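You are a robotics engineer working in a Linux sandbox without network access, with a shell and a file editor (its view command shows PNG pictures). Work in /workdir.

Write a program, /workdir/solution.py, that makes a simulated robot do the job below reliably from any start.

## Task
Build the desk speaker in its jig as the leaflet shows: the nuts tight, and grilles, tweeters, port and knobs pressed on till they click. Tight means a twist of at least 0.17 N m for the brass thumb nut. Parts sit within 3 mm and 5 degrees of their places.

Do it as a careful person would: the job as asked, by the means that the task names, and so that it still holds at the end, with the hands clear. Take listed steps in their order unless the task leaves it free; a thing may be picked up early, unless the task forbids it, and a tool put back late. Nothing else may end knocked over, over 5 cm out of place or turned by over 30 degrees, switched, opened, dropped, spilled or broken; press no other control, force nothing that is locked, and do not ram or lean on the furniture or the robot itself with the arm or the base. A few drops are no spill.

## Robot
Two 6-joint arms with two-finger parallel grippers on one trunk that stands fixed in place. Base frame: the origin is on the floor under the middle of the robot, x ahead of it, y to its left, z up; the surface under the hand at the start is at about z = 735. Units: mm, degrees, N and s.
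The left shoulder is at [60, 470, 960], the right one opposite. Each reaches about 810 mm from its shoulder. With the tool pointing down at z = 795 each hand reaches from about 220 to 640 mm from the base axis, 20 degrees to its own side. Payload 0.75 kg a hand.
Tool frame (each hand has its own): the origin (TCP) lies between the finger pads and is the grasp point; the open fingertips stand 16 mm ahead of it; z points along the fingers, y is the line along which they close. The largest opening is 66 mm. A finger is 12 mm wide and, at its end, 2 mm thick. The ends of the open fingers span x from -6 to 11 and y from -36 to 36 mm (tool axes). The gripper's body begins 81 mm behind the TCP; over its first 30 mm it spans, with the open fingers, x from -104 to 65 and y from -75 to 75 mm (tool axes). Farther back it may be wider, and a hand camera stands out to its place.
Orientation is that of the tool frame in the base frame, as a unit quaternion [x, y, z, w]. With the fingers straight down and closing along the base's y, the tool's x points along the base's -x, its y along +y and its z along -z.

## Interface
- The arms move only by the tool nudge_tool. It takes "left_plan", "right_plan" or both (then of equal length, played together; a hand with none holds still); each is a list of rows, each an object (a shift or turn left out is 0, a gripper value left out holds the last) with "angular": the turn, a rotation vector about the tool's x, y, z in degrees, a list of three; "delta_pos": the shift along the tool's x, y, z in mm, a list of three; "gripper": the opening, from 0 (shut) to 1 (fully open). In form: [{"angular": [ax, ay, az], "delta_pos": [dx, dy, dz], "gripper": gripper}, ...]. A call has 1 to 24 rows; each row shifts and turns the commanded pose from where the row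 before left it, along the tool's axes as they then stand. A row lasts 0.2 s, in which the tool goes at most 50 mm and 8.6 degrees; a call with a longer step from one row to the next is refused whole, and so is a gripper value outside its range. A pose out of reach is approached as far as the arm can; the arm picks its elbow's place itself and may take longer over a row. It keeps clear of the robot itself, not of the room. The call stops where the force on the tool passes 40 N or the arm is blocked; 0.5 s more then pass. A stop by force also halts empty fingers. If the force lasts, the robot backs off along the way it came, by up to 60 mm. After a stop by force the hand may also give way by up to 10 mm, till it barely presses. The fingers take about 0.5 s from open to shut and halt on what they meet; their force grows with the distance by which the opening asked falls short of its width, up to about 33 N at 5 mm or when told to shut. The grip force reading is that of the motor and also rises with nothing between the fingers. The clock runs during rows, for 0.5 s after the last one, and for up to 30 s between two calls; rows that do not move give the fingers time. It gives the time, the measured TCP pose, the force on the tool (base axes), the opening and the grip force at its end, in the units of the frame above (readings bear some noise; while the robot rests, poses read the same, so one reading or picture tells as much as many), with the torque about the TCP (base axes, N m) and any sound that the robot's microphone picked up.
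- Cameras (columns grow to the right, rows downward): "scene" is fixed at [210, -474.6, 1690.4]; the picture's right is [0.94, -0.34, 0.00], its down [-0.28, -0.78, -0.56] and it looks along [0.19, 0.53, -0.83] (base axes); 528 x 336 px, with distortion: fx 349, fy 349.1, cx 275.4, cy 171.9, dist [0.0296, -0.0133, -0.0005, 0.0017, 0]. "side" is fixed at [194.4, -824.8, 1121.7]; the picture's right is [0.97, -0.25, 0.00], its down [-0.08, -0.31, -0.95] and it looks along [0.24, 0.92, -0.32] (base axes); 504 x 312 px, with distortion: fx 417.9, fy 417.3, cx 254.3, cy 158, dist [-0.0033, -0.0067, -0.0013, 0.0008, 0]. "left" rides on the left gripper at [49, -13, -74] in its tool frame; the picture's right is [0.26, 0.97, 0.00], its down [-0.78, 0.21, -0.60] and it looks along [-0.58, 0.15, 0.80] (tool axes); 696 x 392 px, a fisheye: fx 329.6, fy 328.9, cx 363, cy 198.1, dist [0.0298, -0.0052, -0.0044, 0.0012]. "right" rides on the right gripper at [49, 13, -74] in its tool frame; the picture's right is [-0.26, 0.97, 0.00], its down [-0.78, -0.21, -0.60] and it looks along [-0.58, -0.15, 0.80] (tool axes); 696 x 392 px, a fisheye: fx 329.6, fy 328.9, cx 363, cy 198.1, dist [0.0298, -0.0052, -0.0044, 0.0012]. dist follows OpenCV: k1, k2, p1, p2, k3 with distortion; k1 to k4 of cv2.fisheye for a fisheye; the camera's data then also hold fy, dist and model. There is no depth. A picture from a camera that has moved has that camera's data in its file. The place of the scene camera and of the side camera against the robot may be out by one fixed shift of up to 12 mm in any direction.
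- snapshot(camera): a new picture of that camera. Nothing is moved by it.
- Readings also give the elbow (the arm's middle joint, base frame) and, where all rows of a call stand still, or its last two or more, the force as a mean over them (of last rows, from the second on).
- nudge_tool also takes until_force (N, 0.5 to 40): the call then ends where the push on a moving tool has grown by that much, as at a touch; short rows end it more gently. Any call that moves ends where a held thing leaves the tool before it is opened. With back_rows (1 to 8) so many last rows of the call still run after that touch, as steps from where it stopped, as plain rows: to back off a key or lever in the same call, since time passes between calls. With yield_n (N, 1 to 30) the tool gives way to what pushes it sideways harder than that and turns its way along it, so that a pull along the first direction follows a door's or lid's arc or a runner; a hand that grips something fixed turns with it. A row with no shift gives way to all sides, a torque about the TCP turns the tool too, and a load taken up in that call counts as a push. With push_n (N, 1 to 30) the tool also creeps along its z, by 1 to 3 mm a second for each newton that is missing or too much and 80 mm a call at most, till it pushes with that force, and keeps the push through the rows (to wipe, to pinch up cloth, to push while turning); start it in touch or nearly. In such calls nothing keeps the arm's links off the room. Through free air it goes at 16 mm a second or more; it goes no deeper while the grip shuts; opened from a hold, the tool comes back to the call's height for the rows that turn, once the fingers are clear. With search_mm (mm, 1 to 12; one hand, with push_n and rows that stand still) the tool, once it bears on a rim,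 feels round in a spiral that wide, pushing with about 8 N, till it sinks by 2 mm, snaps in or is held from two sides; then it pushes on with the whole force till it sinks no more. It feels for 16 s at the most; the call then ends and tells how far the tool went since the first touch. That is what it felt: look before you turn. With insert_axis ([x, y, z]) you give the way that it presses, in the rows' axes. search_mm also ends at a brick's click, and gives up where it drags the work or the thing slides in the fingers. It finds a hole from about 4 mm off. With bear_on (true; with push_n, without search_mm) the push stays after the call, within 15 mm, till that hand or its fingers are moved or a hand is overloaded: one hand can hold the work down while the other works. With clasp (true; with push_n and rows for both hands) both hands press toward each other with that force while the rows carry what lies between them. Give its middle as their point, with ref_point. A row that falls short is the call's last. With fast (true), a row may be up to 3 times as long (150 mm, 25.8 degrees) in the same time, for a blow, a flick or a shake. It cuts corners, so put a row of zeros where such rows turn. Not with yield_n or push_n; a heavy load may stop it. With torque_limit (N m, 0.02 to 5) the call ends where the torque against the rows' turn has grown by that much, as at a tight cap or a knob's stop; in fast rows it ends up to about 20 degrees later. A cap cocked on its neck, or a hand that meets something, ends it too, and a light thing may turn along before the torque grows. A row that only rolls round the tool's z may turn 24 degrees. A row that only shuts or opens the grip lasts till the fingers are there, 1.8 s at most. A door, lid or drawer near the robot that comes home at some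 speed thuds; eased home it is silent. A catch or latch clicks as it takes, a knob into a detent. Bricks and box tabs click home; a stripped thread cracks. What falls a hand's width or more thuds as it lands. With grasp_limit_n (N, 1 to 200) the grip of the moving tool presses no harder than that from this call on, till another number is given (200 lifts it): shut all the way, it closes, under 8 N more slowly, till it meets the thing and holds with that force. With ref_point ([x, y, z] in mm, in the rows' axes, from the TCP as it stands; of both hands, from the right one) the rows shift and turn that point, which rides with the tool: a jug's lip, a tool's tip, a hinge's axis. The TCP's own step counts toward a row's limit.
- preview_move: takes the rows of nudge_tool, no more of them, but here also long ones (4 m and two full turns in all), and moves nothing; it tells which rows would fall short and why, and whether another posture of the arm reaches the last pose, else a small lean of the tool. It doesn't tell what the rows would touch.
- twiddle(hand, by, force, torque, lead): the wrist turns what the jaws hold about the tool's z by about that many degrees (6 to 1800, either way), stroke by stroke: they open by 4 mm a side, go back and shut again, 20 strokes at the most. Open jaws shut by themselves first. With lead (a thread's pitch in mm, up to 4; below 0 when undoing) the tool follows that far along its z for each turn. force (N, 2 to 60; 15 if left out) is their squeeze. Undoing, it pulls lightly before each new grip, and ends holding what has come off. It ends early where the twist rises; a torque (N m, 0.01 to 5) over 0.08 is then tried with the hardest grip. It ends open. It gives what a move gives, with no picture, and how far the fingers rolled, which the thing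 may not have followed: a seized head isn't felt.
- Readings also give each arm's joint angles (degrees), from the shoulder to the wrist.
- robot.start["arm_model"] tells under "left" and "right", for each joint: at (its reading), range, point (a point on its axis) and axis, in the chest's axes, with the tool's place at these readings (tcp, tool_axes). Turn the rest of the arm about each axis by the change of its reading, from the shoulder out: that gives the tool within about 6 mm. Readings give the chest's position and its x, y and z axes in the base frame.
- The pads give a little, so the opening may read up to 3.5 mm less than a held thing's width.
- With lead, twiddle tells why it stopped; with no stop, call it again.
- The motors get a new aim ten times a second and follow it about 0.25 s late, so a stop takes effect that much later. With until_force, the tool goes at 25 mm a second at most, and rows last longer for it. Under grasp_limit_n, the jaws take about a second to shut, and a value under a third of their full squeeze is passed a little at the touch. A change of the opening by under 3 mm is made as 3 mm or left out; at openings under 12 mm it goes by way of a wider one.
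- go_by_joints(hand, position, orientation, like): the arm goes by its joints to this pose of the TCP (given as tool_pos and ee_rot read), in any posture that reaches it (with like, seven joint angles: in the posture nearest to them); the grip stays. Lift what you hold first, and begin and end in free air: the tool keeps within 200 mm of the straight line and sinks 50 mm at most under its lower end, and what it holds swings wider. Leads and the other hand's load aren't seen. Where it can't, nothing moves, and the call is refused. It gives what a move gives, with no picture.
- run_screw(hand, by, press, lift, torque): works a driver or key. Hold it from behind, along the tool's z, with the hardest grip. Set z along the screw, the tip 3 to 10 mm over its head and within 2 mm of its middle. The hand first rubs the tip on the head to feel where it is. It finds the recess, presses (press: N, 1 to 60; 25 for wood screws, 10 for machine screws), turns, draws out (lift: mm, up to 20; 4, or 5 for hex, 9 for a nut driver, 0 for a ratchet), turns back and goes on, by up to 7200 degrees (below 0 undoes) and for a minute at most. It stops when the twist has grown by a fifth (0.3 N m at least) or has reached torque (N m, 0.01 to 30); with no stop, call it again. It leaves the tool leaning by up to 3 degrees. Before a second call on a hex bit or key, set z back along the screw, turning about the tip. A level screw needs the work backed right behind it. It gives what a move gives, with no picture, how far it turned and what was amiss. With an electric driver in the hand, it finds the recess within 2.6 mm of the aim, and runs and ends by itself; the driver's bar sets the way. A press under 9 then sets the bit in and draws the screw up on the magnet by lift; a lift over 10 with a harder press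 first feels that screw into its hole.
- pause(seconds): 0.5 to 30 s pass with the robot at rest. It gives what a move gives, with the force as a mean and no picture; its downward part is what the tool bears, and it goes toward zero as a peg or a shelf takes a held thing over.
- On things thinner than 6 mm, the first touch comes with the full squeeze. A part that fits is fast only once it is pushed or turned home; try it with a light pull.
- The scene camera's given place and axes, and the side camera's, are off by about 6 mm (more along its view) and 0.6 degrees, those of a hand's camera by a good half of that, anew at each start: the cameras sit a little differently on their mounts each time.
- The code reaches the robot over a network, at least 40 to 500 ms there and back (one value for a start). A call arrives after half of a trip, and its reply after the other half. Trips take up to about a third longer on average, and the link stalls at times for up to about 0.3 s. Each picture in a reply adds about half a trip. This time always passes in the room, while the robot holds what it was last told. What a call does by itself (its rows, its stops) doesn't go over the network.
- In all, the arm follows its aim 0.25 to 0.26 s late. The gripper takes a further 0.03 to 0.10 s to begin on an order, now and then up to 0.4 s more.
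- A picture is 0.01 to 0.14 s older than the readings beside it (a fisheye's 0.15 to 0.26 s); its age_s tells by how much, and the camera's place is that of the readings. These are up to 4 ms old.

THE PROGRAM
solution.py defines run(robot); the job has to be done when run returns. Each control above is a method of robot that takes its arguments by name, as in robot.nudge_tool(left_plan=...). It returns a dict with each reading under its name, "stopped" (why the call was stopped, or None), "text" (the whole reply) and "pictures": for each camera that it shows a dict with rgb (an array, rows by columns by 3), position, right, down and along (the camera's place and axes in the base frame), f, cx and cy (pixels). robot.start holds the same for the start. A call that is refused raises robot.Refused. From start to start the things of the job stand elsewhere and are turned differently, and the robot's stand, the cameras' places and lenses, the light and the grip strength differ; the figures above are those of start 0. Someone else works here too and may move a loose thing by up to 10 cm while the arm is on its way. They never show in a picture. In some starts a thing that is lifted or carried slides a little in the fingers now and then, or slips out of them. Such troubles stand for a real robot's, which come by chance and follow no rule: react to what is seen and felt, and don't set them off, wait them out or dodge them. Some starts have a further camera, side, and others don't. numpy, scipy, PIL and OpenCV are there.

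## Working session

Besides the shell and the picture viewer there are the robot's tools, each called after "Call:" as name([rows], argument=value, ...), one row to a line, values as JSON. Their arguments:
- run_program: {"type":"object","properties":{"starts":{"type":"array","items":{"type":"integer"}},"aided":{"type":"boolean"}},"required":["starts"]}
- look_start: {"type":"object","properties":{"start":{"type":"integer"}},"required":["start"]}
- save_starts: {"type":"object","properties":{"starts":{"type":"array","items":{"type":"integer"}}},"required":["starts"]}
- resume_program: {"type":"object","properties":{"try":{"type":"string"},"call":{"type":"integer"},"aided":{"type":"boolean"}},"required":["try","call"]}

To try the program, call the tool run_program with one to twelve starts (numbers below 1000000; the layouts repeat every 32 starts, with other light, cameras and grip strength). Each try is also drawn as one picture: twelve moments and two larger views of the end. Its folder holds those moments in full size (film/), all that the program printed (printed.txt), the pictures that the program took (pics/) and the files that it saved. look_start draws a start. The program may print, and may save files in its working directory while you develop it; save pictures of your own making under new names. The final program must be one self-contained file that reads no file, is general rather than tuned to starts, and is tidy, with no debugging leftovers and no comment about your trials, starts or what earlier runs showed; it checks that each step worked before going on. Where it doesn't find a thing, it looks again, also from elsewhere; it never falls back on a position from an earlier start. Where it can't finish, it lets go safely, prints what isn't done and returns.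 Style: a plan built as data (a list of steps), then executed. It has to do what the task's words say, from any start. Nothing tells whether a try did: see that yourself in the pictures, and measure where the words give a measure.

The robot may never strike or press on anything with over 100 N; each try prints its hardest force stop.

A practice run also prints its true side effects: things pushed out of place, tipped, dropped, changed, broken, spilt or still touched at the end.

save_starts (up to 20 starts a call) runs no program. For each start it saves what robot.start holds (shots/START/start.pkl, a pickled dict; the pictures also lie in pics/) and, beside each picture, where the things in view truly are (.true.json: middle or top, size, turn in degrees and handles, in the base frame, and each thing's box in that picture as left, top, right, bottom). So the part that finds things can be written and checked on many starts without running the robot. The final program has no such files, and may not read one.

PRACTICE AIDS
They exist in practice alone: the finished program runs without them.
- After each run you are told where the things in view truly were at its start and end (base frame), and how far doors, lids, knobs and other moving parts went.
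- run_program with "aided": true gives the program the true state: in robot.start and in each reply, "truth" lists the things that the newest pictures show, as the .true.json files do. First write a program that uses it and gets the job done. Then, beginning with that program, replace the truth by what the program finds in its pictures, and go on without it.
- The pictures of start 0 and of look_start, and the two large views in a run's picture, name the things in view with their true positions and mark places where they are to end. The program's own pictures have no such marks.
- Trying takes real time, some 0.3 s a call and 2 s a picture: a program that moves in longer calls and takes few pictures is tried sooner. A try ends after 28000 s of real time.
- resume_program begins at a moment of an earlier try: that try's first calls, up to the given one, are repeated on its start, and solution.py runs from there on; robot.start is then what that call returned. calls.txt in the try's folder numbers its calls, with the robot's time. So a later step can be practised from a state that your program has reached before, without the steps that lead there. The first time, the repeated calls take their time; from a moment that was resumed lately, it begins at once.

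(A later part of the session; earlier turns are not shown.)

```bash
cd /workdir/src; cat f_find.py g_arms.py
```

```text
# ---------------------------------------------------------------------------------------------
# Finding parts in a picture
# ---------------------------------------------------------------------------------------------

class Plan:
    """A picture redrawn from above for one height, with the direction of its edges."""

    def __init__(self, view, z, region, step):
        (x0, x1), (y0, y1) = region
        self.origin, self.step = np.array([x0, y0]), step
        columns, rows = int((x1 - x0) / step / 8) + 1, int((y1 - y0) / step / 8) + 1
        x, y = np.meshgrid(x0 + step * (8 * np.arange(columns) + 3.5), y0 + step * (8 * np.arange(rows) + 3.5))
        pixels = view.project(np.dstack([x, y, z + 0 * x])).astype(np.float32)
        pixels = cv2.resize(pixels, (8 * columns, 8 * rows), interpolation=cv2.INTER_LINEAR)
        self.image = cv2.GaussianBlur(cv2.remap(view.image, pixels, None, cv2.INTER_LINEAR), (0, 0), 0.7)
        self.shown = cv2.erode(cv2.remap(view.free, pixels, None, cv2.INTER_NEAREST), np.ones((3, 3)))
        dx, dy = (cv2.Sobel(self.image, cv2.CV_32F, a, 1 - a) / 8 for a in (1, 0))
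        xx, xy, yy = (dx * dx).sum(2), (dx * dy).sum(2), (dy * dy).sum(2)
        faint = np.square(0.018 * (np.linalg.norm(self.image, axis=2) + 60))
        self.field = [part * self.shown / (xx + yy + faint) for part in (xx - yy, 2 * xy)]

    def outline_scores(self, size, yaw):
        """How well an outline of this size and turn matches the edges about each place."""
        if len(size) == 1:
            normal = np.linspace(0, 2 * np.pi, 90, False)
            points = size[0] / 2 * np.c_[np.cos(normal), np.sin(normal)]
        else:
            a, b = (np.arange(-length / 2 + 1, length / 2, 1.0) for length in size)
            points = np.vstack([np.c_[a, 0 * a + s * size[1] / 2] for s in SIGNS]
                               + [np.c_[0 * b + s * size[0] / 2, b] for s in SIGNS]) @ rot_z(yaw)[:2, :2].T
            normal = np.radians(yaw + np.r_[np.full(2 * len(a), 90), np.zeros(2 * len(b))])
        cells = np.rint(points / self.step).astype(int)
        half = np.abs(cells).max()
        total = 0
        for field, weights in zip(self.field, (np.cos(2 * normal), np.sin(2 * normal))):
            kernel = np.zeros((2 * half + 1, 2 * half + 1), np.float32)
            np.add.at(kernel, (cells[:, 1] + half, cells[:, 0] + half), weights / len(points))
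            total = total + cv2.filter2D(field, -1, kernel, borderType=cv2.BORDER_CONSTANT)
        return total


def colour_gap(seen, expected):
    """How unlike two colours are: hue counts for much, brightness for little."""
    a, b = np.log(seen + 25), np.log(expected + 25)
    light = (a - b).mean(-1)
    hue = np.linalg.norm(a - b - light[..., None], axis=-1)
    vivid = np.linalg.norm(b - b.mean(-1, keepdims=True), axis=-1)
    return np.hypot(hue / (0.22 + 0.55 * vivid), light / 0.9)


def white_balance(view):
    """The gains that make the table look grey."""
    colours = view.image[::4, ::4][view.free[::4, ::4] > 0]
    dull = colours[(np.ptp(colours, axis=1) < 0.16 * colours.max(1)) & (colours.mean(1) > 70)]
    return np.array(GREY) / np.median(dull, 0) if len(dull) > 200 else np.ones(3)


def likeness(view, shape, T, others=()):
    """The share of the shape's pixels in sight that have its colours, and the share in sight."""
    ends = np.array([shape.low, shape.high])
    corners = view.project(apply(T, [(x, y, z) for x in ends[:, 0] for y in ends[:, 1] for z in ends[:, 2]]))
    pixels = np.dstack(np.meshgrid(*np.linspace(corners.min(0), corners.max(0), 28).T)).reshape(-1, 2)
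    rays = view.rays(pixels)
    whole = np.isfinite(shape.cast(apply(inv(T), view.eye), rays @ T[:3, :3])[0])
    _, colours, which = cast_scene([(shape, T), *others], view.eye, rays)
    shown = (which == 0) & view.shows(pixels)
    if shown.sum() < 5:
        return 0.0, 0.0
    gaps = colour_gap(view.sample(pixels[shown]) * view.gains, colours[shown])
    return float(np.mean(1 / (1 + gaps ** 4))), shown.sum() / whole.sum()


def candidates(view, kind, region, foot=TABLE, yaws=None, most=6, free=lambda T: True):
    """Places where the picture shows the outline and the colour of a kind of part."""
    step = 3.0 if kind.radius > 100 else 1.5
    plan = Plan(view, foot + kind.level, region, step)
    inner = max(3, int(0.6 * min(kind.size) / step))
    fitting = colour_gap(cv2.blur(plan.image, (inner, inner)) * view.gains, kind.colour) < 1.6
    if not (fitting & (plan.shown > 0)).any():
        return []
    if yaws is None:
        yaws = [0] if kind.round else np.arange(0, 180, max(3, 300 / kind.radius))
    scores = np.array([plan.outline_scores(kind.size, yaw) for yaw in yaws])
    best = scores.max(0) * fitting
    apart = 2 * int(max(8, min(kind.size) / 3) / step) + 1
    peaks = np.argwhere((best == cv2.dilate(best, np.ones((apart, apart)))) & (best > 0.2))
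    found = [(best[v, u], upright(*(plan.origin + step * np.array([u, v])), foot, yaws[scores[:, v, u].argmax()]))
             for v, u in peaks[np.argsort(-best[tuple(peaks.T)])[:8 * most]]]
    return [(score, T) for score, T in found if free(T)][:most]

# ---------------------------------------------------------------------------------------------
# Moving the soft arms
# ---------------------------------------------------------------------------------------------

JOINT_STIFFNESS = np.array([0.75, 4.6, 4.0, 0.18, 0.7, 0.18])  # N m a degree
TRAVEL, GENTLE, CREEP = 32.0, 12.0, 3.5  # millimetres a row
TURN_SPEED = 6.5  # degrees a row
MOST_ROLL, LEAST_BEND, MOST_SPIN = 125.0, 22.0, 165.0  # of the wrist's three joints
MOST_ROWS = 24
NO_FORCE = np.zeros(3)


class Trouble(Exception):
    """Something did not go as planned."""


class Lost(Trouble):
    """A part is not where it was thought to be."""


def joint_lag(side, q, heading):
    """How far each joint's command has to lead it while it moves in its heading."""
    weight = weight_torques(side, q)
    sag = np.array([0, -0.14, 0, 0, 0, 0]) - weight * (0, 0.126, 0.125, 0.3, 0.2, 0)
    return sag + heading * np.array([0.15, 0.18 + 0.083 * weight[1], 0.36, 0.15, 0.17, 0.14])


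def lead_for(side, q, force, point):
    """How far each joint's command has to lead it for a point of the hand to press with that force."""
    J = jacobian(side, q, apply(chain(side, q)[2], point))
    return np.degrees(J[:3].T @ force) / 1000 / JOINT_STIFFNESS


def yaw_and_tilt(T):
    R = T[:3, :3] @ FINGERS_DOWN
    return yaw_of(R), rotvec(rot_z(-yaw_of(R)) @ R)


def within_reach(side, T, longest):
    """The pose, drawn level toward the shoulder till the arm reaches it."""
    w = wrist_of(T) - SHOULDER[side]
    excess = np.hypot(w[0], w[1]) - np.sqrt(max(longest ** 2 - w[2] ** 2, 1))
    return shifted(T, -max(excess, 0) * unit(w * (1, 1, 0)))


def strain(side, path):
    """By how many degrees a path takes the wrist nearer to its limits than it is at the ends."""
    roll, bend, spin = np.array([joints_of(side, path(s))[3:] for s in np.linspace(0, 1, 17)]).T
    excess = np.array([np.abs(roll) - MOST_ROLL, LEAST_BEND - bend, np.abs(np.unwrap(spin, period=360)) - MOST_SPIN])
    return np.maximum(excess.max(1) - np.maximum(excess[:, [0, -1]].max(1), 0), 0).sum() + 360 * (excess[2, -1] > 20)


def straight(side, A, B, longest):
    """The path from A to B. The hand turns the way round that its wrist allows, if need be pointing down meanwhile."""
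    (yaw_a, tilt_a), (yaw_b, tilt_b) = yaw_and_tilt(A), yaw_and_tilt(B)

    def path(turn, righting):
        def at(s):
            tilt = (tilt_a + s * (tilt_b - tilt_a)) * (1 - righting * np.sin(np.pi * s))
            R = rot_z(yaw_a + s * turn) @ rot(tilt) @ FINGERS_DOWN
            return within_reach(side, pose(A[:3, 3] + s * (B[:3, 3] - A[:3, 3]), R), longest)
        return at

    short = wrap(yaw_b - yaw_a)
    paths = [path(turn, righting) for turn in (short, short - np.copysign(360, short)) for righting in (0, 0.5, 1)]
    return paths[0] if strain(side, paths[0]) < 1 else min(paths, key=lambda at: round(strain(side, at)))


def paced(path, speed, turn_speed=TURN_SPEED):
    """Poses along a path, one for each row, in runs that start and end softly."""
    marks = np.linspace(0, 1, 21)
    poses = [path(s) for s in marks]
    steps = [twist_between(A, B, A[:3, 3]) for A, B in zip(poses, poses[1:])]
    effort = np.cumsum([0] + [max(np.linalg.norm(step[:3]) / speed, np.linalg.norm(step[3:]) / turn_speed, 1e-6)
                              for step in steps])
    runs = int(np.ceil(effort[-1] / 18))
    count = int(np.ceil(effort[-1] / runs + 1.6))
    ramp = np.minimum(np.arange(count), np.arange(count)[::-1]) + 1
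    share = np.cumsum(np.minimum(ramp / 3, 1))
    return [[path(s) for s in np.interp((run + share / share[-1]) / runs * effort[-1], effort, marks)]
            for run in range(runs)]


class Motion:
    """The rows of one hand's move. Each joint's command leads it by its friction, its sag and the force to be borne."""

    def __init__(self, arms, side, fast=False):
        self.arms, self.side, self.fast, self.rows = arms, side, fast, []
        self.aim, self.reached, self.heading = arms.aim[side], arms.joints(side), np.zeros(6)

    def to(self, T, force=NO_FORCE, point=TIP):
        """Takes the tool to a true pose, where a point of the hand presses with a force."""
        side, (weight, middle) = self.side, self.arms.load[self.side]
        q = self.arms.calibration.joints(side, T)
        push = lead_for(side, q, force, point)
        moving = np.abs(q - self.reached) > 0.025
        self.heading = np.where(moving, np.sign(q - self.reached), np.where(np.abs(push) > 0.4, np.sign(push), self.heading))
        self.reached = np.where(moving, q, self.reached)
        goal = chain(side, q + joint_lag(side, q, self.heading) + lead_for(side, q, weight * UP, middle) + push)[2]
        step = twist_between(self.aim, goal, self.aim[:3, 3])
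        count = int(max(np.linalg.norm(step[:3]) / 49, np.linalg.norm(step[3:]) / 8.5) / (3 if self.fast else 1)) + 1
        for left in range(count, 0, -1):
            step = inv(self.aim) @ goal
            shift, turn = np.round(step[:3, 3] / left, 1), np.round(rotvec(step[:3, :3]) / left, 2)
            self.rows.append({"delta_pos": shift.tolist(), "angular": turn.tolist()})
            self.aim = self.aim @ pose(shift, rot(turn))
        return self

    def through(self, poses, force=NO_FORCE, point=TIP):
        for T in poses:
            self.to(T, force, point)
        return self

    def grip(self, opening, wait=True):
        """Sets the opening, in a row of its own or along with the first one."""
        if wait:
            self.rows.append({})
        self.rows[-1 if wait else 0]["gripper"] = float(np.clip(opening / FULL_OPENING, 0, 1))
        return self

    def rest(self, count):
        self.rows += [{} for _ in range(count)]
        return self


class Arms:
    """Keeps the arms' readings and commands, and takes the hands to true poses."""

    def __init__(self, robot):
        self.robot, self.reply = robot, robot.start
        self.calibration = Calibration()
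        self.given = {side: inv(self.reading(side)) @ picture_pose(robot.start["pictures"][side]) for side in SIDES}
        self.aim = {side: self.reading(side) for side in SIDES}
        self.anchored = dict.fromkeys(SIDES, False)
        self.load = dict.fromkeys(SIDES, (0.0, TIP))
        self.gripped = dict.fromkeys(SIDES)
        self.snaps = 0

    def reading(self, side):
        return pose(self.reply[side + "_tool_pos"], Rotation.from_quat(self.reply[side + "_ee_rot"]).as_matrix())

    def joints(self, side):
        return blended_joints(side, self.reply[side + "_joint angles"], self.reading(side))

    def tool(self, side):
        return self.calibration.tool(side, self.joints(side))

    def width(self, side):
        return float(self.reply[side + "_width"])

    def twist(self, side):
        """The clockwise torque about the upright that the last joint is bearing."""
        along = self.reading(side)[:3, 2]
        return float(np.dot(self.reply[side + "_torque"], along) / along[2])

    def call(self, control, **arguments):
        try:
            self.reply = getattr(self.robot, control)(**arguments)
        except self.robot.Refused as refusal:
            raise Trouble(f"{control} was refused: {refusal}") from refusal
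        self.snaps += "snap" in self.reply["text"] or "click" in self.reply["text"]

    def anchor(self, side):
        """Puts the command at a known pose after a stop has moved it. The hand has to be in free air."""
        if self.anchored[side] and self.joints(side)[4] > 0:
            return
        q = joints_of(side, self.reading(side))
        T = chain(side, q + joint_lag(side, q, np.zeros(6)))[2]
        position, orientation = T[:3, 3].round(1), Rotation.from_matrix(T[:3, :3]).as_quat().round(3)
        with suppress(Trouble):
            self.call("go_by_joints", hand=side, position=position.tolist(), orientation=orientation.tolist(),
                      like=np.insert(q * JOINT_SIGNS[side], 2, 0).round(1).tolist())
            self.aim[side], self.anchored[side] = pose(position, Rotation.from_quat(orientation).as_matrix()), True

    def play(self, *motions, **options):
        """Runs the hands' motions together. Tells whether all rows ran."""
        length = max(len(motion.rows) for motion in motions)
        if any(motion.fast for motion in motions):
            options["fast"] = True
        for motion in motions:
            self.aim[motion.side] = motion.rest(length - len(motion.rows)).aim
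        for first in range(0, length, MOST_ROWS):
            self.call("nudge_tool", **options, **{
                motion.side + "_plan": motion.rows[first:first + MOST_ROWS] for motion in motions})
            stopped = self.reply["stopped"] or "out of reach" in self.reply["text"]
            for side in (motion.side for motion in motions):
                if stopped:
                    self.aim[side], self.anchored[side] = self.reading(side), False
                if self.gripped[side] and (self.width(side) < 0.6 * self.gripped[side]
                                           or "left the tool" in self.reply["text"]):
                    self.unload(side)
                    raise Lost("it slipped out of the fingers")
            if stopped:
                return False
        return True

    def unload(self, side):
        self.load[side], self.gripped[side] = (0.0, TIP), None

    def path(self, side, A, B):
        return straight(side, A, B, self.calibration.longest(side))

    def follow(self, side, path, speed, opening=None, rest=0, force=NO_FORCE, point=TIP):
        runs = paced(path, speed)
        for run in runs:
            motion = Motion(self, side).through(run, force, point).rest(rest if run is runs[-1] else 0)
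            if not self.play(motion if opening is None else motion.grip(opening, wait=False)):
                return False
        return True

    def go(self, side, T, speed=TRAVEL, **options):
        """Moves a hand straight to a true pose. Tells whether nothing stopped it."""
        return self.follow(side, self.path(side, self.tool(side), T), speed, **options)

    def go_both(self, goals, rest=0):
        self.play(*[Motion(self, side).through(sum(paced(self.path(side, self.tool(side), goal), TRAVEL), [])).rest(rest)
                    for side, goal in goals.items()])

    def rise(self, side, height, speed=GENTLE, **options):
        return self.go(side, lifted(self.tool(side), height), speed, **options)

    def press(self, side, forces, point):
        """Bears down at a point of the hand, harder by stages till something snaps. Tells whether it did."""
        snaps, last = self.snaps, 2.0
        for force in forces:
            here, motion = self.tool(side), Motion(self, side)
            for share in np.linspace(last, force, int((force - last) / 2.5) + 2)[1:]:
                motion.to(here, -share * UP, point)
            ran, last = self.play(motion.rest(2)), force
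            trace("press", force, twist_between(here, self.tool(side), apply(here, point)), self.reply[side + "_force"])
            if self.snaps > snaps or not ran:
                break
        if ran:
            here, motion = self.tool(side), Motion(self, side)
            for share in np.linspace(last, 0, int(last / 5) + 2)[1:]:
                motion.to(here, -share * UP, point)
            self.play(motion.rest(1))
        return self.snaps > snaps

    def snapshot(self, side):
        """A picture of a hand's camera. The hand has to be at rest."""
        try:
            return self.robot.snapshot(camera=side)["pictures"][side]
        except self.robot.Refused as refusal:
            raise Trouble(f"no picture: {refusal}") from refusal

    def look(self, side, picture=None):
        return HandView(self.calibration, side, picture or self.snapshot(side), self.given[side], self.width(side))


class HandView(View):
    """A picture with the joint readings that it was taken at, and with the fingers masked."""

    def __init__(self, calibration, side, picture, given, width):
        self.side, self.q = side, joints_of(side, picture_pose(picture) @ inv(given))
        super().__init__(picture, calibration.camera(side, self.q))
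        self.tool = calibration.tool(side, self.q)
        for corners in finger_pieces(width):
            self.hide(apply(self.tool, corners))
        self.gains = white_balance(self)

    def recalibrate(self, calibration):
        self.T, self.tool = calibration.camera(self.side, self.q), calibration.tool(self.side, self.q)
```

```bash
cd /workdir/src; cat h_bench.py i_plan.py
```

```text
# ---------------------------------------------------------------------------------------------
# The bench: what lies where
# ---------------------------------------------------------------------------------------------

CABINET_REGION = ((300, 700), (-250, 320))
KIT_REGION = ((-250, 170), (-545, 520))  # from the cabinet; another job's things lie beyond
STANDS_BEGIN, TRUNK_FRONT = 165.0, 185.0
# In the order in which they are looked for: how many the kit has, and the least quality of a sighting.
KIT = {BAFFLE: (1, 0.42), GRILLE: (2, 0.42), TWEETER: (2, 0.45), NUT: (4, 0.5), KNOB: (2, 0.45), BATTERY: (1, 0.3),
       PORT: (1, 0.52), DRIVER: (2, 0.45), AMPLIFIER: (1, 0.3), FULL_RACK: (1, 0.35), PAD: (2, 0.45)}


class Part:
    def __init__(self, kind, T):
        self.kind, self.T, self.fitted = kind, T, False


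def covers(shape, T, point, margin):
    """Whether a point lies within a margin of a shape's footprint."""
    local = apply(inv(T), point)[:2]
    if not len(shape.boxes):
        return np.linalg.norm(local) < shape.high[0] + margin
    return bool(np.all((local > shape.low[:2] - margin) & (local < shape.high[:2] + margin)))


def quality(view, kind, fit, others):
    like, in_sight = likeness(view, kind.shape, fit.T, others)
    return fit.share * like * min(1.0, in_sight / 0.6)


def sightings(view, kind, region, others, foot=None, taken=()):
    """The poses at which a picture shows a part of this kind, each with its quality."""
    def free(T):
        return not any(covers(shape, U, T[:3, 3], 0.6 * min(kind.size) / 2) for shape, U in taken)

    found = []
    for _, T in candidates(view, kind, region, kind.foot if foot is None else foot, free=free):
        leeway = [5, 5, 1.5, 0.3, 0.3, 0.01 if kind.round else 6]
        fits = [view.fit(kind.shape, T @ upright(0, 0, 0, yaw), leeway, None, others, (4, 3, 2))
                for yaw in ((0, 180) if kind.period == 360 else (0,))]
        found.append(max(((quality(view, kind, fit, others), fit.T) for fit in fits), key=lambda pair: pair[0]))
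    return found


def best_places(found, least, apart):
    """Joins the sightings of one thing. Those that several pictures agree on come first."""
    places = []
    for score, T in sorted(found, key=lambda pair: -pair[0]):
        twin = next((place for place in places if distance(place[1], T) < apart), None)
        if twin is not None:
            twin[0].append(score)
        elif score > least:
            places.append(([score], T))
    places.sort(key=lambda place: -place[0][0] - 0.3 * sum(place[0][1:2]))
    trace("places", [(np.round(scores[:3], 2).tolist(), T[:2, 3].round().tolist()) for scores, T in places])
    return [T for _, T in places]


class Bench:
    def __init__(self, calibration):
        self.calibration, self.parts, self.fixtures, self.host = calibration, [], [], CABINET.shape
        self.awkward = []  # the tool's poses at which the step in hand has failed

    @property
    def cabinet(self):
        return self.calibration.cabinet()

    def loose(self, kind):
        return [part for part in self.parts if part.kind is kind and not part.fitted]

    def lacking(self):
        return [kind for kind, (count, _) in KIT.items()
                if len(self.loose(DIVIDER if kind is FULL_RACK else kind)) < count]

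    def others(self, *without):
        """The parts as pairs of shape and pose."""
        return [(part.kind.shape, part.T) for part in self.parts if part not in without]

    def things(self, *without):
        return [(self.host, self.cabinet), *self.others(*without)]

    def mark_fitted(self, part, seat):
        """Once the baffle is on, it and what it covers count as the cabinet."""
        part.fitted, part.T = True, self.cabinet @ seat
        if part.kind is BAFFLE:
            self.host, self.parts = CLOSED_CABINET, [part for part in self.parts if not part.fitted]

    def region(self):
        return np.array(KIT_REGION) + self.cabinet[:2, 3:]

    def find_cabinet(self, views):
        fits = [(view.search(CABINET.shape, T, [12, 12, 12, 4, 4, 4], view.eye, 16), view) for view in views
                for _, T in candidates(view, CABINET, CABINET_REGION, yaws=np.arange(-30, 31, 3), most=3)]
        fit, view = max(fits, key=lambda pair: pair[0].share * min(pair[0].count, 400), default=(Fit(None), None))
        trace("cabinet", fit.share, fit.count)
        if fit.share < 0.62 or fit.count < 200:
            return False
        self.calibration.x[24:] = *fit.T[:2, 3], yaw_of(fit.T)
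        self.calibration.learn(view.side, view.q, inv(view.T) @ fit.T, fit.information)
        return True

    def calibrate(self, views):
        """Learns the arms' errors from where the empty cabinet shows in the pictures."""
        for view in sorted(views, key=lambda view: np.linalg.norm(view.eye - self.cabinet[:3, 3])):
            view.recalibrate(self.calibration)
            fit = view.search(CABINET.shape, self.cabinet, [12, 12, 12, 4, 4, 4], view.eye, 50)
            trace("calibrate", view.side, fit.share, fit.count, twist_between(self.cabinet, fit.T, view.eye))
            if fit.share > 0.55 and fit.count > 100:
                self.calibration.learn(view.side, view.q, inv(view.T) @ fit.T, fit.information)

    def find_parts(self, views):
        """Adds the parts that are still lacking, as far as the pictures show them."""
        for view in views:
            view.recalibrate(self.calibration)
        for kind in self.lacking():
            least = KIT[kind][1]
            region, things = self.region(), self.things()
            if kind.foot > TABLE or kind is PAD:
                region[0, 1] -= 45
            found = [pair for view in views for pair in sightings(view, kind, region, things, taken=things + self.fixtures)]
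            trace("kind", kind.name)
            for T in best_places(found, least, max(14, 0.4 * min(kind.size))):
                if kind in self.lacking() and not any(
                        covers(kind.shape, part.T, T[:3, 3], 12) for part in self.loose(kind)):
                    self.add(kind, upright(*T[:2, 3], kind.foot, yaw_of(T)))

    def find_stray(self, view, kind, near):
        """Gives the part that the picture shows about a place: on the table, on its stand, or in or on the cabinet."""
        things, region = self.things(), near[:2, None] + (-150, 150)
        found = [pair for foot in {TABLE, kind.foot}
                 for pair in sightings(view, kind, region, things, foot, things + self.fixtures * (foot == TABLE))]
        inner = CABINET_FOOT + (FACE if self.host is CLOSED_CABINET else FLOOR)
        found += [(score, T) for score, T in sightings(view, kind, region, things, inner, things[1:])
                  if covers(self.host, self.cabinet, T[:3, 3], 0)]
        places = best_places(found, KIT.get(kind, KIT[FULL_RACK])[1], 14)
        if not places:
            return None
        self.parts.append(Part(kind, levelled(places[0])))
        return self.parts[-1]

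    def add(self, kind, T):
        if kind is FULL_RACK:
            self.fixtures.append((RACK, T))
            self.parts += [Part(DIVIDER, T @ pose((0, y, 0))) for y in RACK_SLOTS]
        else:
            self.fixtures += [(REST, T)] if kind is BAFFLE else []
            self.parts.append(Part(kind, T))

    def relief(self, *without):
        return Relief(self.things(*without) + self.fixtures + [(JIG, self.cabinet)], self.cabinet[0, 3] + STANDS_BEGIN)


class Relief:
    """A map of the heights of the things on the bench, as they are and grown by some margins."""

    CORNER, CELLS = np.array([100, -800]), (750, 1600)
    MARGINS, PENALTIES = (0, 2, 5, 11), np.array([20.0, 3.0, 1.2, 0.5])

    def __init__(self, things, stands):
        self.stands = stands
        heights = np.full(self.CELLS[::-1], TABLE - 1, np.float32)
        tops = [(apply(T, size[5] * UP)[2], self._outline(kind, size, T))
                for shape, T in things for kind, size, _, _ in shape.solids]
        for top, outline in sorted(tops, key=lambda pair: pair[0]):
            cv2.fillConvexPoly(heights, np.rint(16 * (outline - self.CORNER)).astype(np.int32), float(top), shift=4)
        self.heights = np.array([cv2.dilate(heights, cv2.getStructuringElement(cv2.MORPH_ELLIPSE, (2 * m + 1,) * 2))
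                                 for m in self.MARGINS])

    @staticmethod
    def _outline(kind, size, T):
        if kind == "box":
            return apply(T, size[[[0, 1, 5], [3, 1, 5], [3, 4, 5], [0, 4, 5]]])[:, :2]
        angle = np.linspace(0, 2 * np.pi, 20, False)
        return apply(T, size[[0, 1, 5]] + size[3] * np.c_[np.cos(angle), np.sin(angle), 0 * angle])[:, :2]

    def depths(self, points):
        """How far the points lie below the surface at the most, for each margin."""
        cells = np.clip(np.rint(points[:, :2] - self.CORNER).astype(int), 0, np.array(self.CELLS) - 1)
        return (self.heights[:, cells[:, 1], cells[:, 0]] - points[:, 2]).max(1)

    def top_under(self, point):
        """The height of the highest thing within a hand's breadth of a point."""
        return float(self.depths(point * (1, 1, 0) + np.array([(x, y, 0) for x in (-40, 0, 40) for y in (-40, 0, 40)]))[-1])

    def overreach(self, points):
        """How far the points reach into where the leaflet and the other stands may be."""
        high = points[points[:, 2] > TABLE + 30]
        return (high[:, 0] - self.stands - np.minimum(0.3 * (high[:, 2] - TABLE), 35)).max(initial=0)

    def penalty(self, points):
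        """What it counts against a pose that its points come near things, the stands or the trunk."""
        near = 0.08 * max(0, TRUNK_FRONT - points[:, 0].min())
        return self.PENALTIES @ np.clip(self.depths(points) / 8, 0, 5) ** 0.5 + 0.15 * self.overreach(points) + near

# ---------------------------------------------------------------------------------------------
# Choosing how to hold a part, and by which way it gets to its place
# ---------------------------------------------------------------------------------------------

PICK_SLACK, RELEASE_SLACK = 11.0, 6.0
RELAY_COST = 5.0
LONGEST_STROKE = 240
BACKED_OFF = pose((15, 0, -70))


class Slant:
    """A turn of a part about its lowest corner, with a shift that keeps that corner off the walls till it is so deep.

    righting: row by row, the shares of the turn and of the shift, and a swing to the side in degrees."""

    def __init__(self, corner, turn, shift, depth=0.0, righting=()):
        self.corner, self.turn, self.shift = (np.array(vector, float) for vector in (corner, turn, shift))
        self.depth, self.righting = depth, righting

    def pose(self, turn=1.0, shift=1.0, swing=0.0):
        return shifted(turned(pose(), rot_z(swing) @ rot(turn * self.turn), self.corner), shift * self.shift)


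SQUARE = Slant((0, 0, 0), (0, 0, 0), (0, 0, 0))


class Step:
    """A part and its seat in the cabinet's axes.

    entry: how far over the seat it may first touch. finish: how it is fixed there.
    release: how it lies in the seat when it is let go. slant: how it is held to get one corner in first.
    hover: where it is held for the first look, from its first touch. stop: another seat to change grip in.
    slack: how far aside of the seat it may show at the end."""

    def __init__(self, kind, seat, entry=0.0, finish="set_down", release=SQUARE, slant=SQUARE, hover=(0, 0, 9),
                 stop=None, slack=4.5):
        self.kind, self.entry, self.finish, self.slant, self.slack = kind, entry, finish, slant, slack
        self.seat, self.hover = pose(seat) if np.ndim(seat) == 1 else seat, np.array(hover, float)
        self.release = self.seat @ release.pose()
        self.stop = stop and Step(kind, stop, entry, finish, release, slant, hover)

    def approach(self, cabinet):
        return shifted(cabinet @ self.release @ self.slant.pose(), self.entry * UP + self.hover)


class Hold:
    """A hand on a part. G is the tool's pose in the part's axes; stroke is how far it can turn the part in its seat."""

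    def __init__(self, side, grip, turn):
        self.side, self.grip, self.pitch, self.stroke = side, grip, turn[1], 0
        self.G = self.planned = grip.tool(*turn)
        self.cost = grip.cost + 0.05 * max(self.pitch, -2 * self.pitch)


class Leg:
    """One carry, to a step's seat. At each end the part counts as turned within its symmetry as the hold needs."""

    def __init__(self, cost, hold=None, step=None, first_turn=None, last_turn=None):
        self.cost, self.hold, self.step, self.first_turn, self.last_turn = cost, hold, step, first_turn, last_turn


def posture_cost(side, T, longest):
    """What it counts against a pose that the arm is near its limits there."""
    spare = longest - stretch(side, T)
    if spare < 2:
        return np.inf
    _, lift, elbow, roll, bend, spin = joints_of(side, T)
    if lift > 67.5 or elbow > 165 or abs(roll) > 115 or not 24 < bend < 118 or abs(spin) > 158:
        return np.inf
    return max(0, 16 - spare) / 6 + max(0, lift - 63) / 4 + max(0, 50 - bend) / 12 + (spin / 110) ** 2


def shortlist(table):
    """The two cheapest holds for each arm and pitch, the cheapest first."""
    holds = []
    for hold in sorted(table, key=lambda hold: table[hold][0]):
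        if sum((other.side, other.pitch) == (hold.side, hold.pitch) for other in holds) < 2:
            holds.append(hold)
    return holds


class Planner:
    """Its tables give, for each hold that works at a place, the cost and the part's best turn for it."""

    def __init__(self, bench, part):
        self.bench, self.part, self.kind, self.relief = bench, part, part.kind, bench.relief(part)
        self.longest = {side: bench.calibration.longest(side) for side in SIDES}
        self.turns = [upright(0, 0, 0, -yaw) for yaw in range(0, 360, self.kind.period)]
        self.points = {(side, slack): hand_points(side, min(FULL_OPENING, self.kind.grips[0].width + slack))
                       for side in SIDES for slack in (PICK_SLACK, RELEASE_SLACK)}

    def cost(self, hold, T, approach, slack, bound=np.inf):
        side, grasp = hold.side, T @ hold.G
        cost = posture_cost(side, approach @ hold.G, self.longest[side]) + hold.cost
        if cost >= bound or any(np.isinf(posture_cost(side, U, self.longest[side])) for U in (grasp, grasp @ BACKED_OFF)):
            return np.inf
        for failed in self.bench.awkward:
            twist = twist_between(failed, grasp, failed[:3, 3])
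            cost += 4 * np.exp(-np.sum(np.square(twist / (60, 60, 60, 20, 20, 20))))
        return cost + self.relief.penalty(apply(grasp, self.points[side, slack]))

    def table(self, holds, T, approach, slack):
        table = {}
        for hold in holds:
            for turn in self.turns:
                bound = table.get(hold, (np.inf,))[0]
                cost = self.cost(hold, T @ turn, approach @ turn, slack, bound)
                if cost < bound:
                    table[hold] = cost, turn
        return table

    def taking(self, holds, T):
        return self.table(holds, T, lifted(T, self.kind.height + 10), PICK_SLACK)

    def giving(self, holds, step):
        cabinet = self.bench.cabinet
        if step.finish == "screw_on":
            return self.turning(holds, cabinet @ step.release, step.approach(cabinet))
        return self.table(holds, cabinet @ step.release, step.approach(cabinet), RELEASE_SLACK)

    def turning(self, holds, T, approach):
        """For a nut, the best turn is the one from which the hand can go on clockwise the farthest."""
        table = {}
        for hold in holds:
            costs = [self.cost(hold, T @ turn, approach @ turn, PICK_SLACK) for turn in self.turns] * 2
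            spins = [joints_of(hold.side, T @ turn @ hold.G)[5] for turn in self.turns] * 2
            for first, turn in enumerate(self.turns):
                for last in range(first + 1, first + LONGEST_STROKE // self.kind.period + 1):
                    if abs(spins[last] - spins[last - 1]) > 60:
                        break
                    stroke = (last - first) * self.kind.period
                    cost = max(costs[first:last + 1]) + 500 / stroke
                    if cost < table.get(hold, (np.inf,))[0]:
                        table[hold], hold.stroke = (cost, turn), stroke
        return table

    def stops(self, step):
        """Where the part may be put down for a while: a free seat, or a free place on the table between the arms."""
        cabinet = self.bench.cabinet
        seats = [stop for stop in [step.stop]
                 if stop and all(distance(part.T, cabinet @ stop.seat) > 20 for part in self.bench.parts)]
        if self.kind.foot > TABLE:
            return seats
        angle = np.linspace(0, 2 * np.pi, 24, False)
        disc = np.vstack([r * np.c_[np.cos(angle), np.sin(angle), 0 * angle]
                          for r in np.linspace(0, self.kind.radius, 5)])
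        spots = [upright(cabinet[0, 3] - back, aside, TABLE) for aside in sorted(range(-200, 201, 20), key=abs)
                 for back in (190, 165, 140, 115)]
        chosen = []
        for T in spots:
            if all(distance(T, U) > 30 for U in chosen) and self.relief.depths(apply(T, disc))[-1] < 0:
                chosen.append(T)
        return seats + [Step(self.kind, inv(cabinet) @ T @ upright(0, 0, 0, yaw), hover=(0, 0, 14))
                        for T in chosen[:12] for yaw in range(0, self.kind.period, 30)]

    def first_leg(self, step):
        """The first carry of the best way to a step's seat, straight or by a stop where the grip is changed."""
        holds = [Hold(side, grip, turn) for side in SIDES for grip in self.kind.grips for turn in grip.turns]
        taking, giving = self.taking(holds, self.part.T), self.giving(holds, step)
        best = min((Leg(taking[hold][0] + giving[hold][0], hold, step, taking[hold][1], giving[hold][1])
                    for hold in taking if hold in giving), key=lambda leg: leg.cost, default=Leg(np.inf))
        first, second = shortlist(taking), shortlist(giving)
        if first and second and best.cost > taking[first[0]][0] + giving[second[0]][0] + RELAY_COST:
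            for stop in self.stops(step):
                again = self.taking(second, self.bench.cabinet @ stop.seat)
                onward = RELAY_COST + min((again[hold][0] + giving[hold][0] for hold in again), default=np.inf)
                for hold, (cost, turn) in self.giving(first, stop).items():
                    if taking[hold][0] + cost + onward < best.cost:
                        best = Leg(taking[hold][0] + cost + onward, hold, stop, taking[hold][1], turn)
        return best
```

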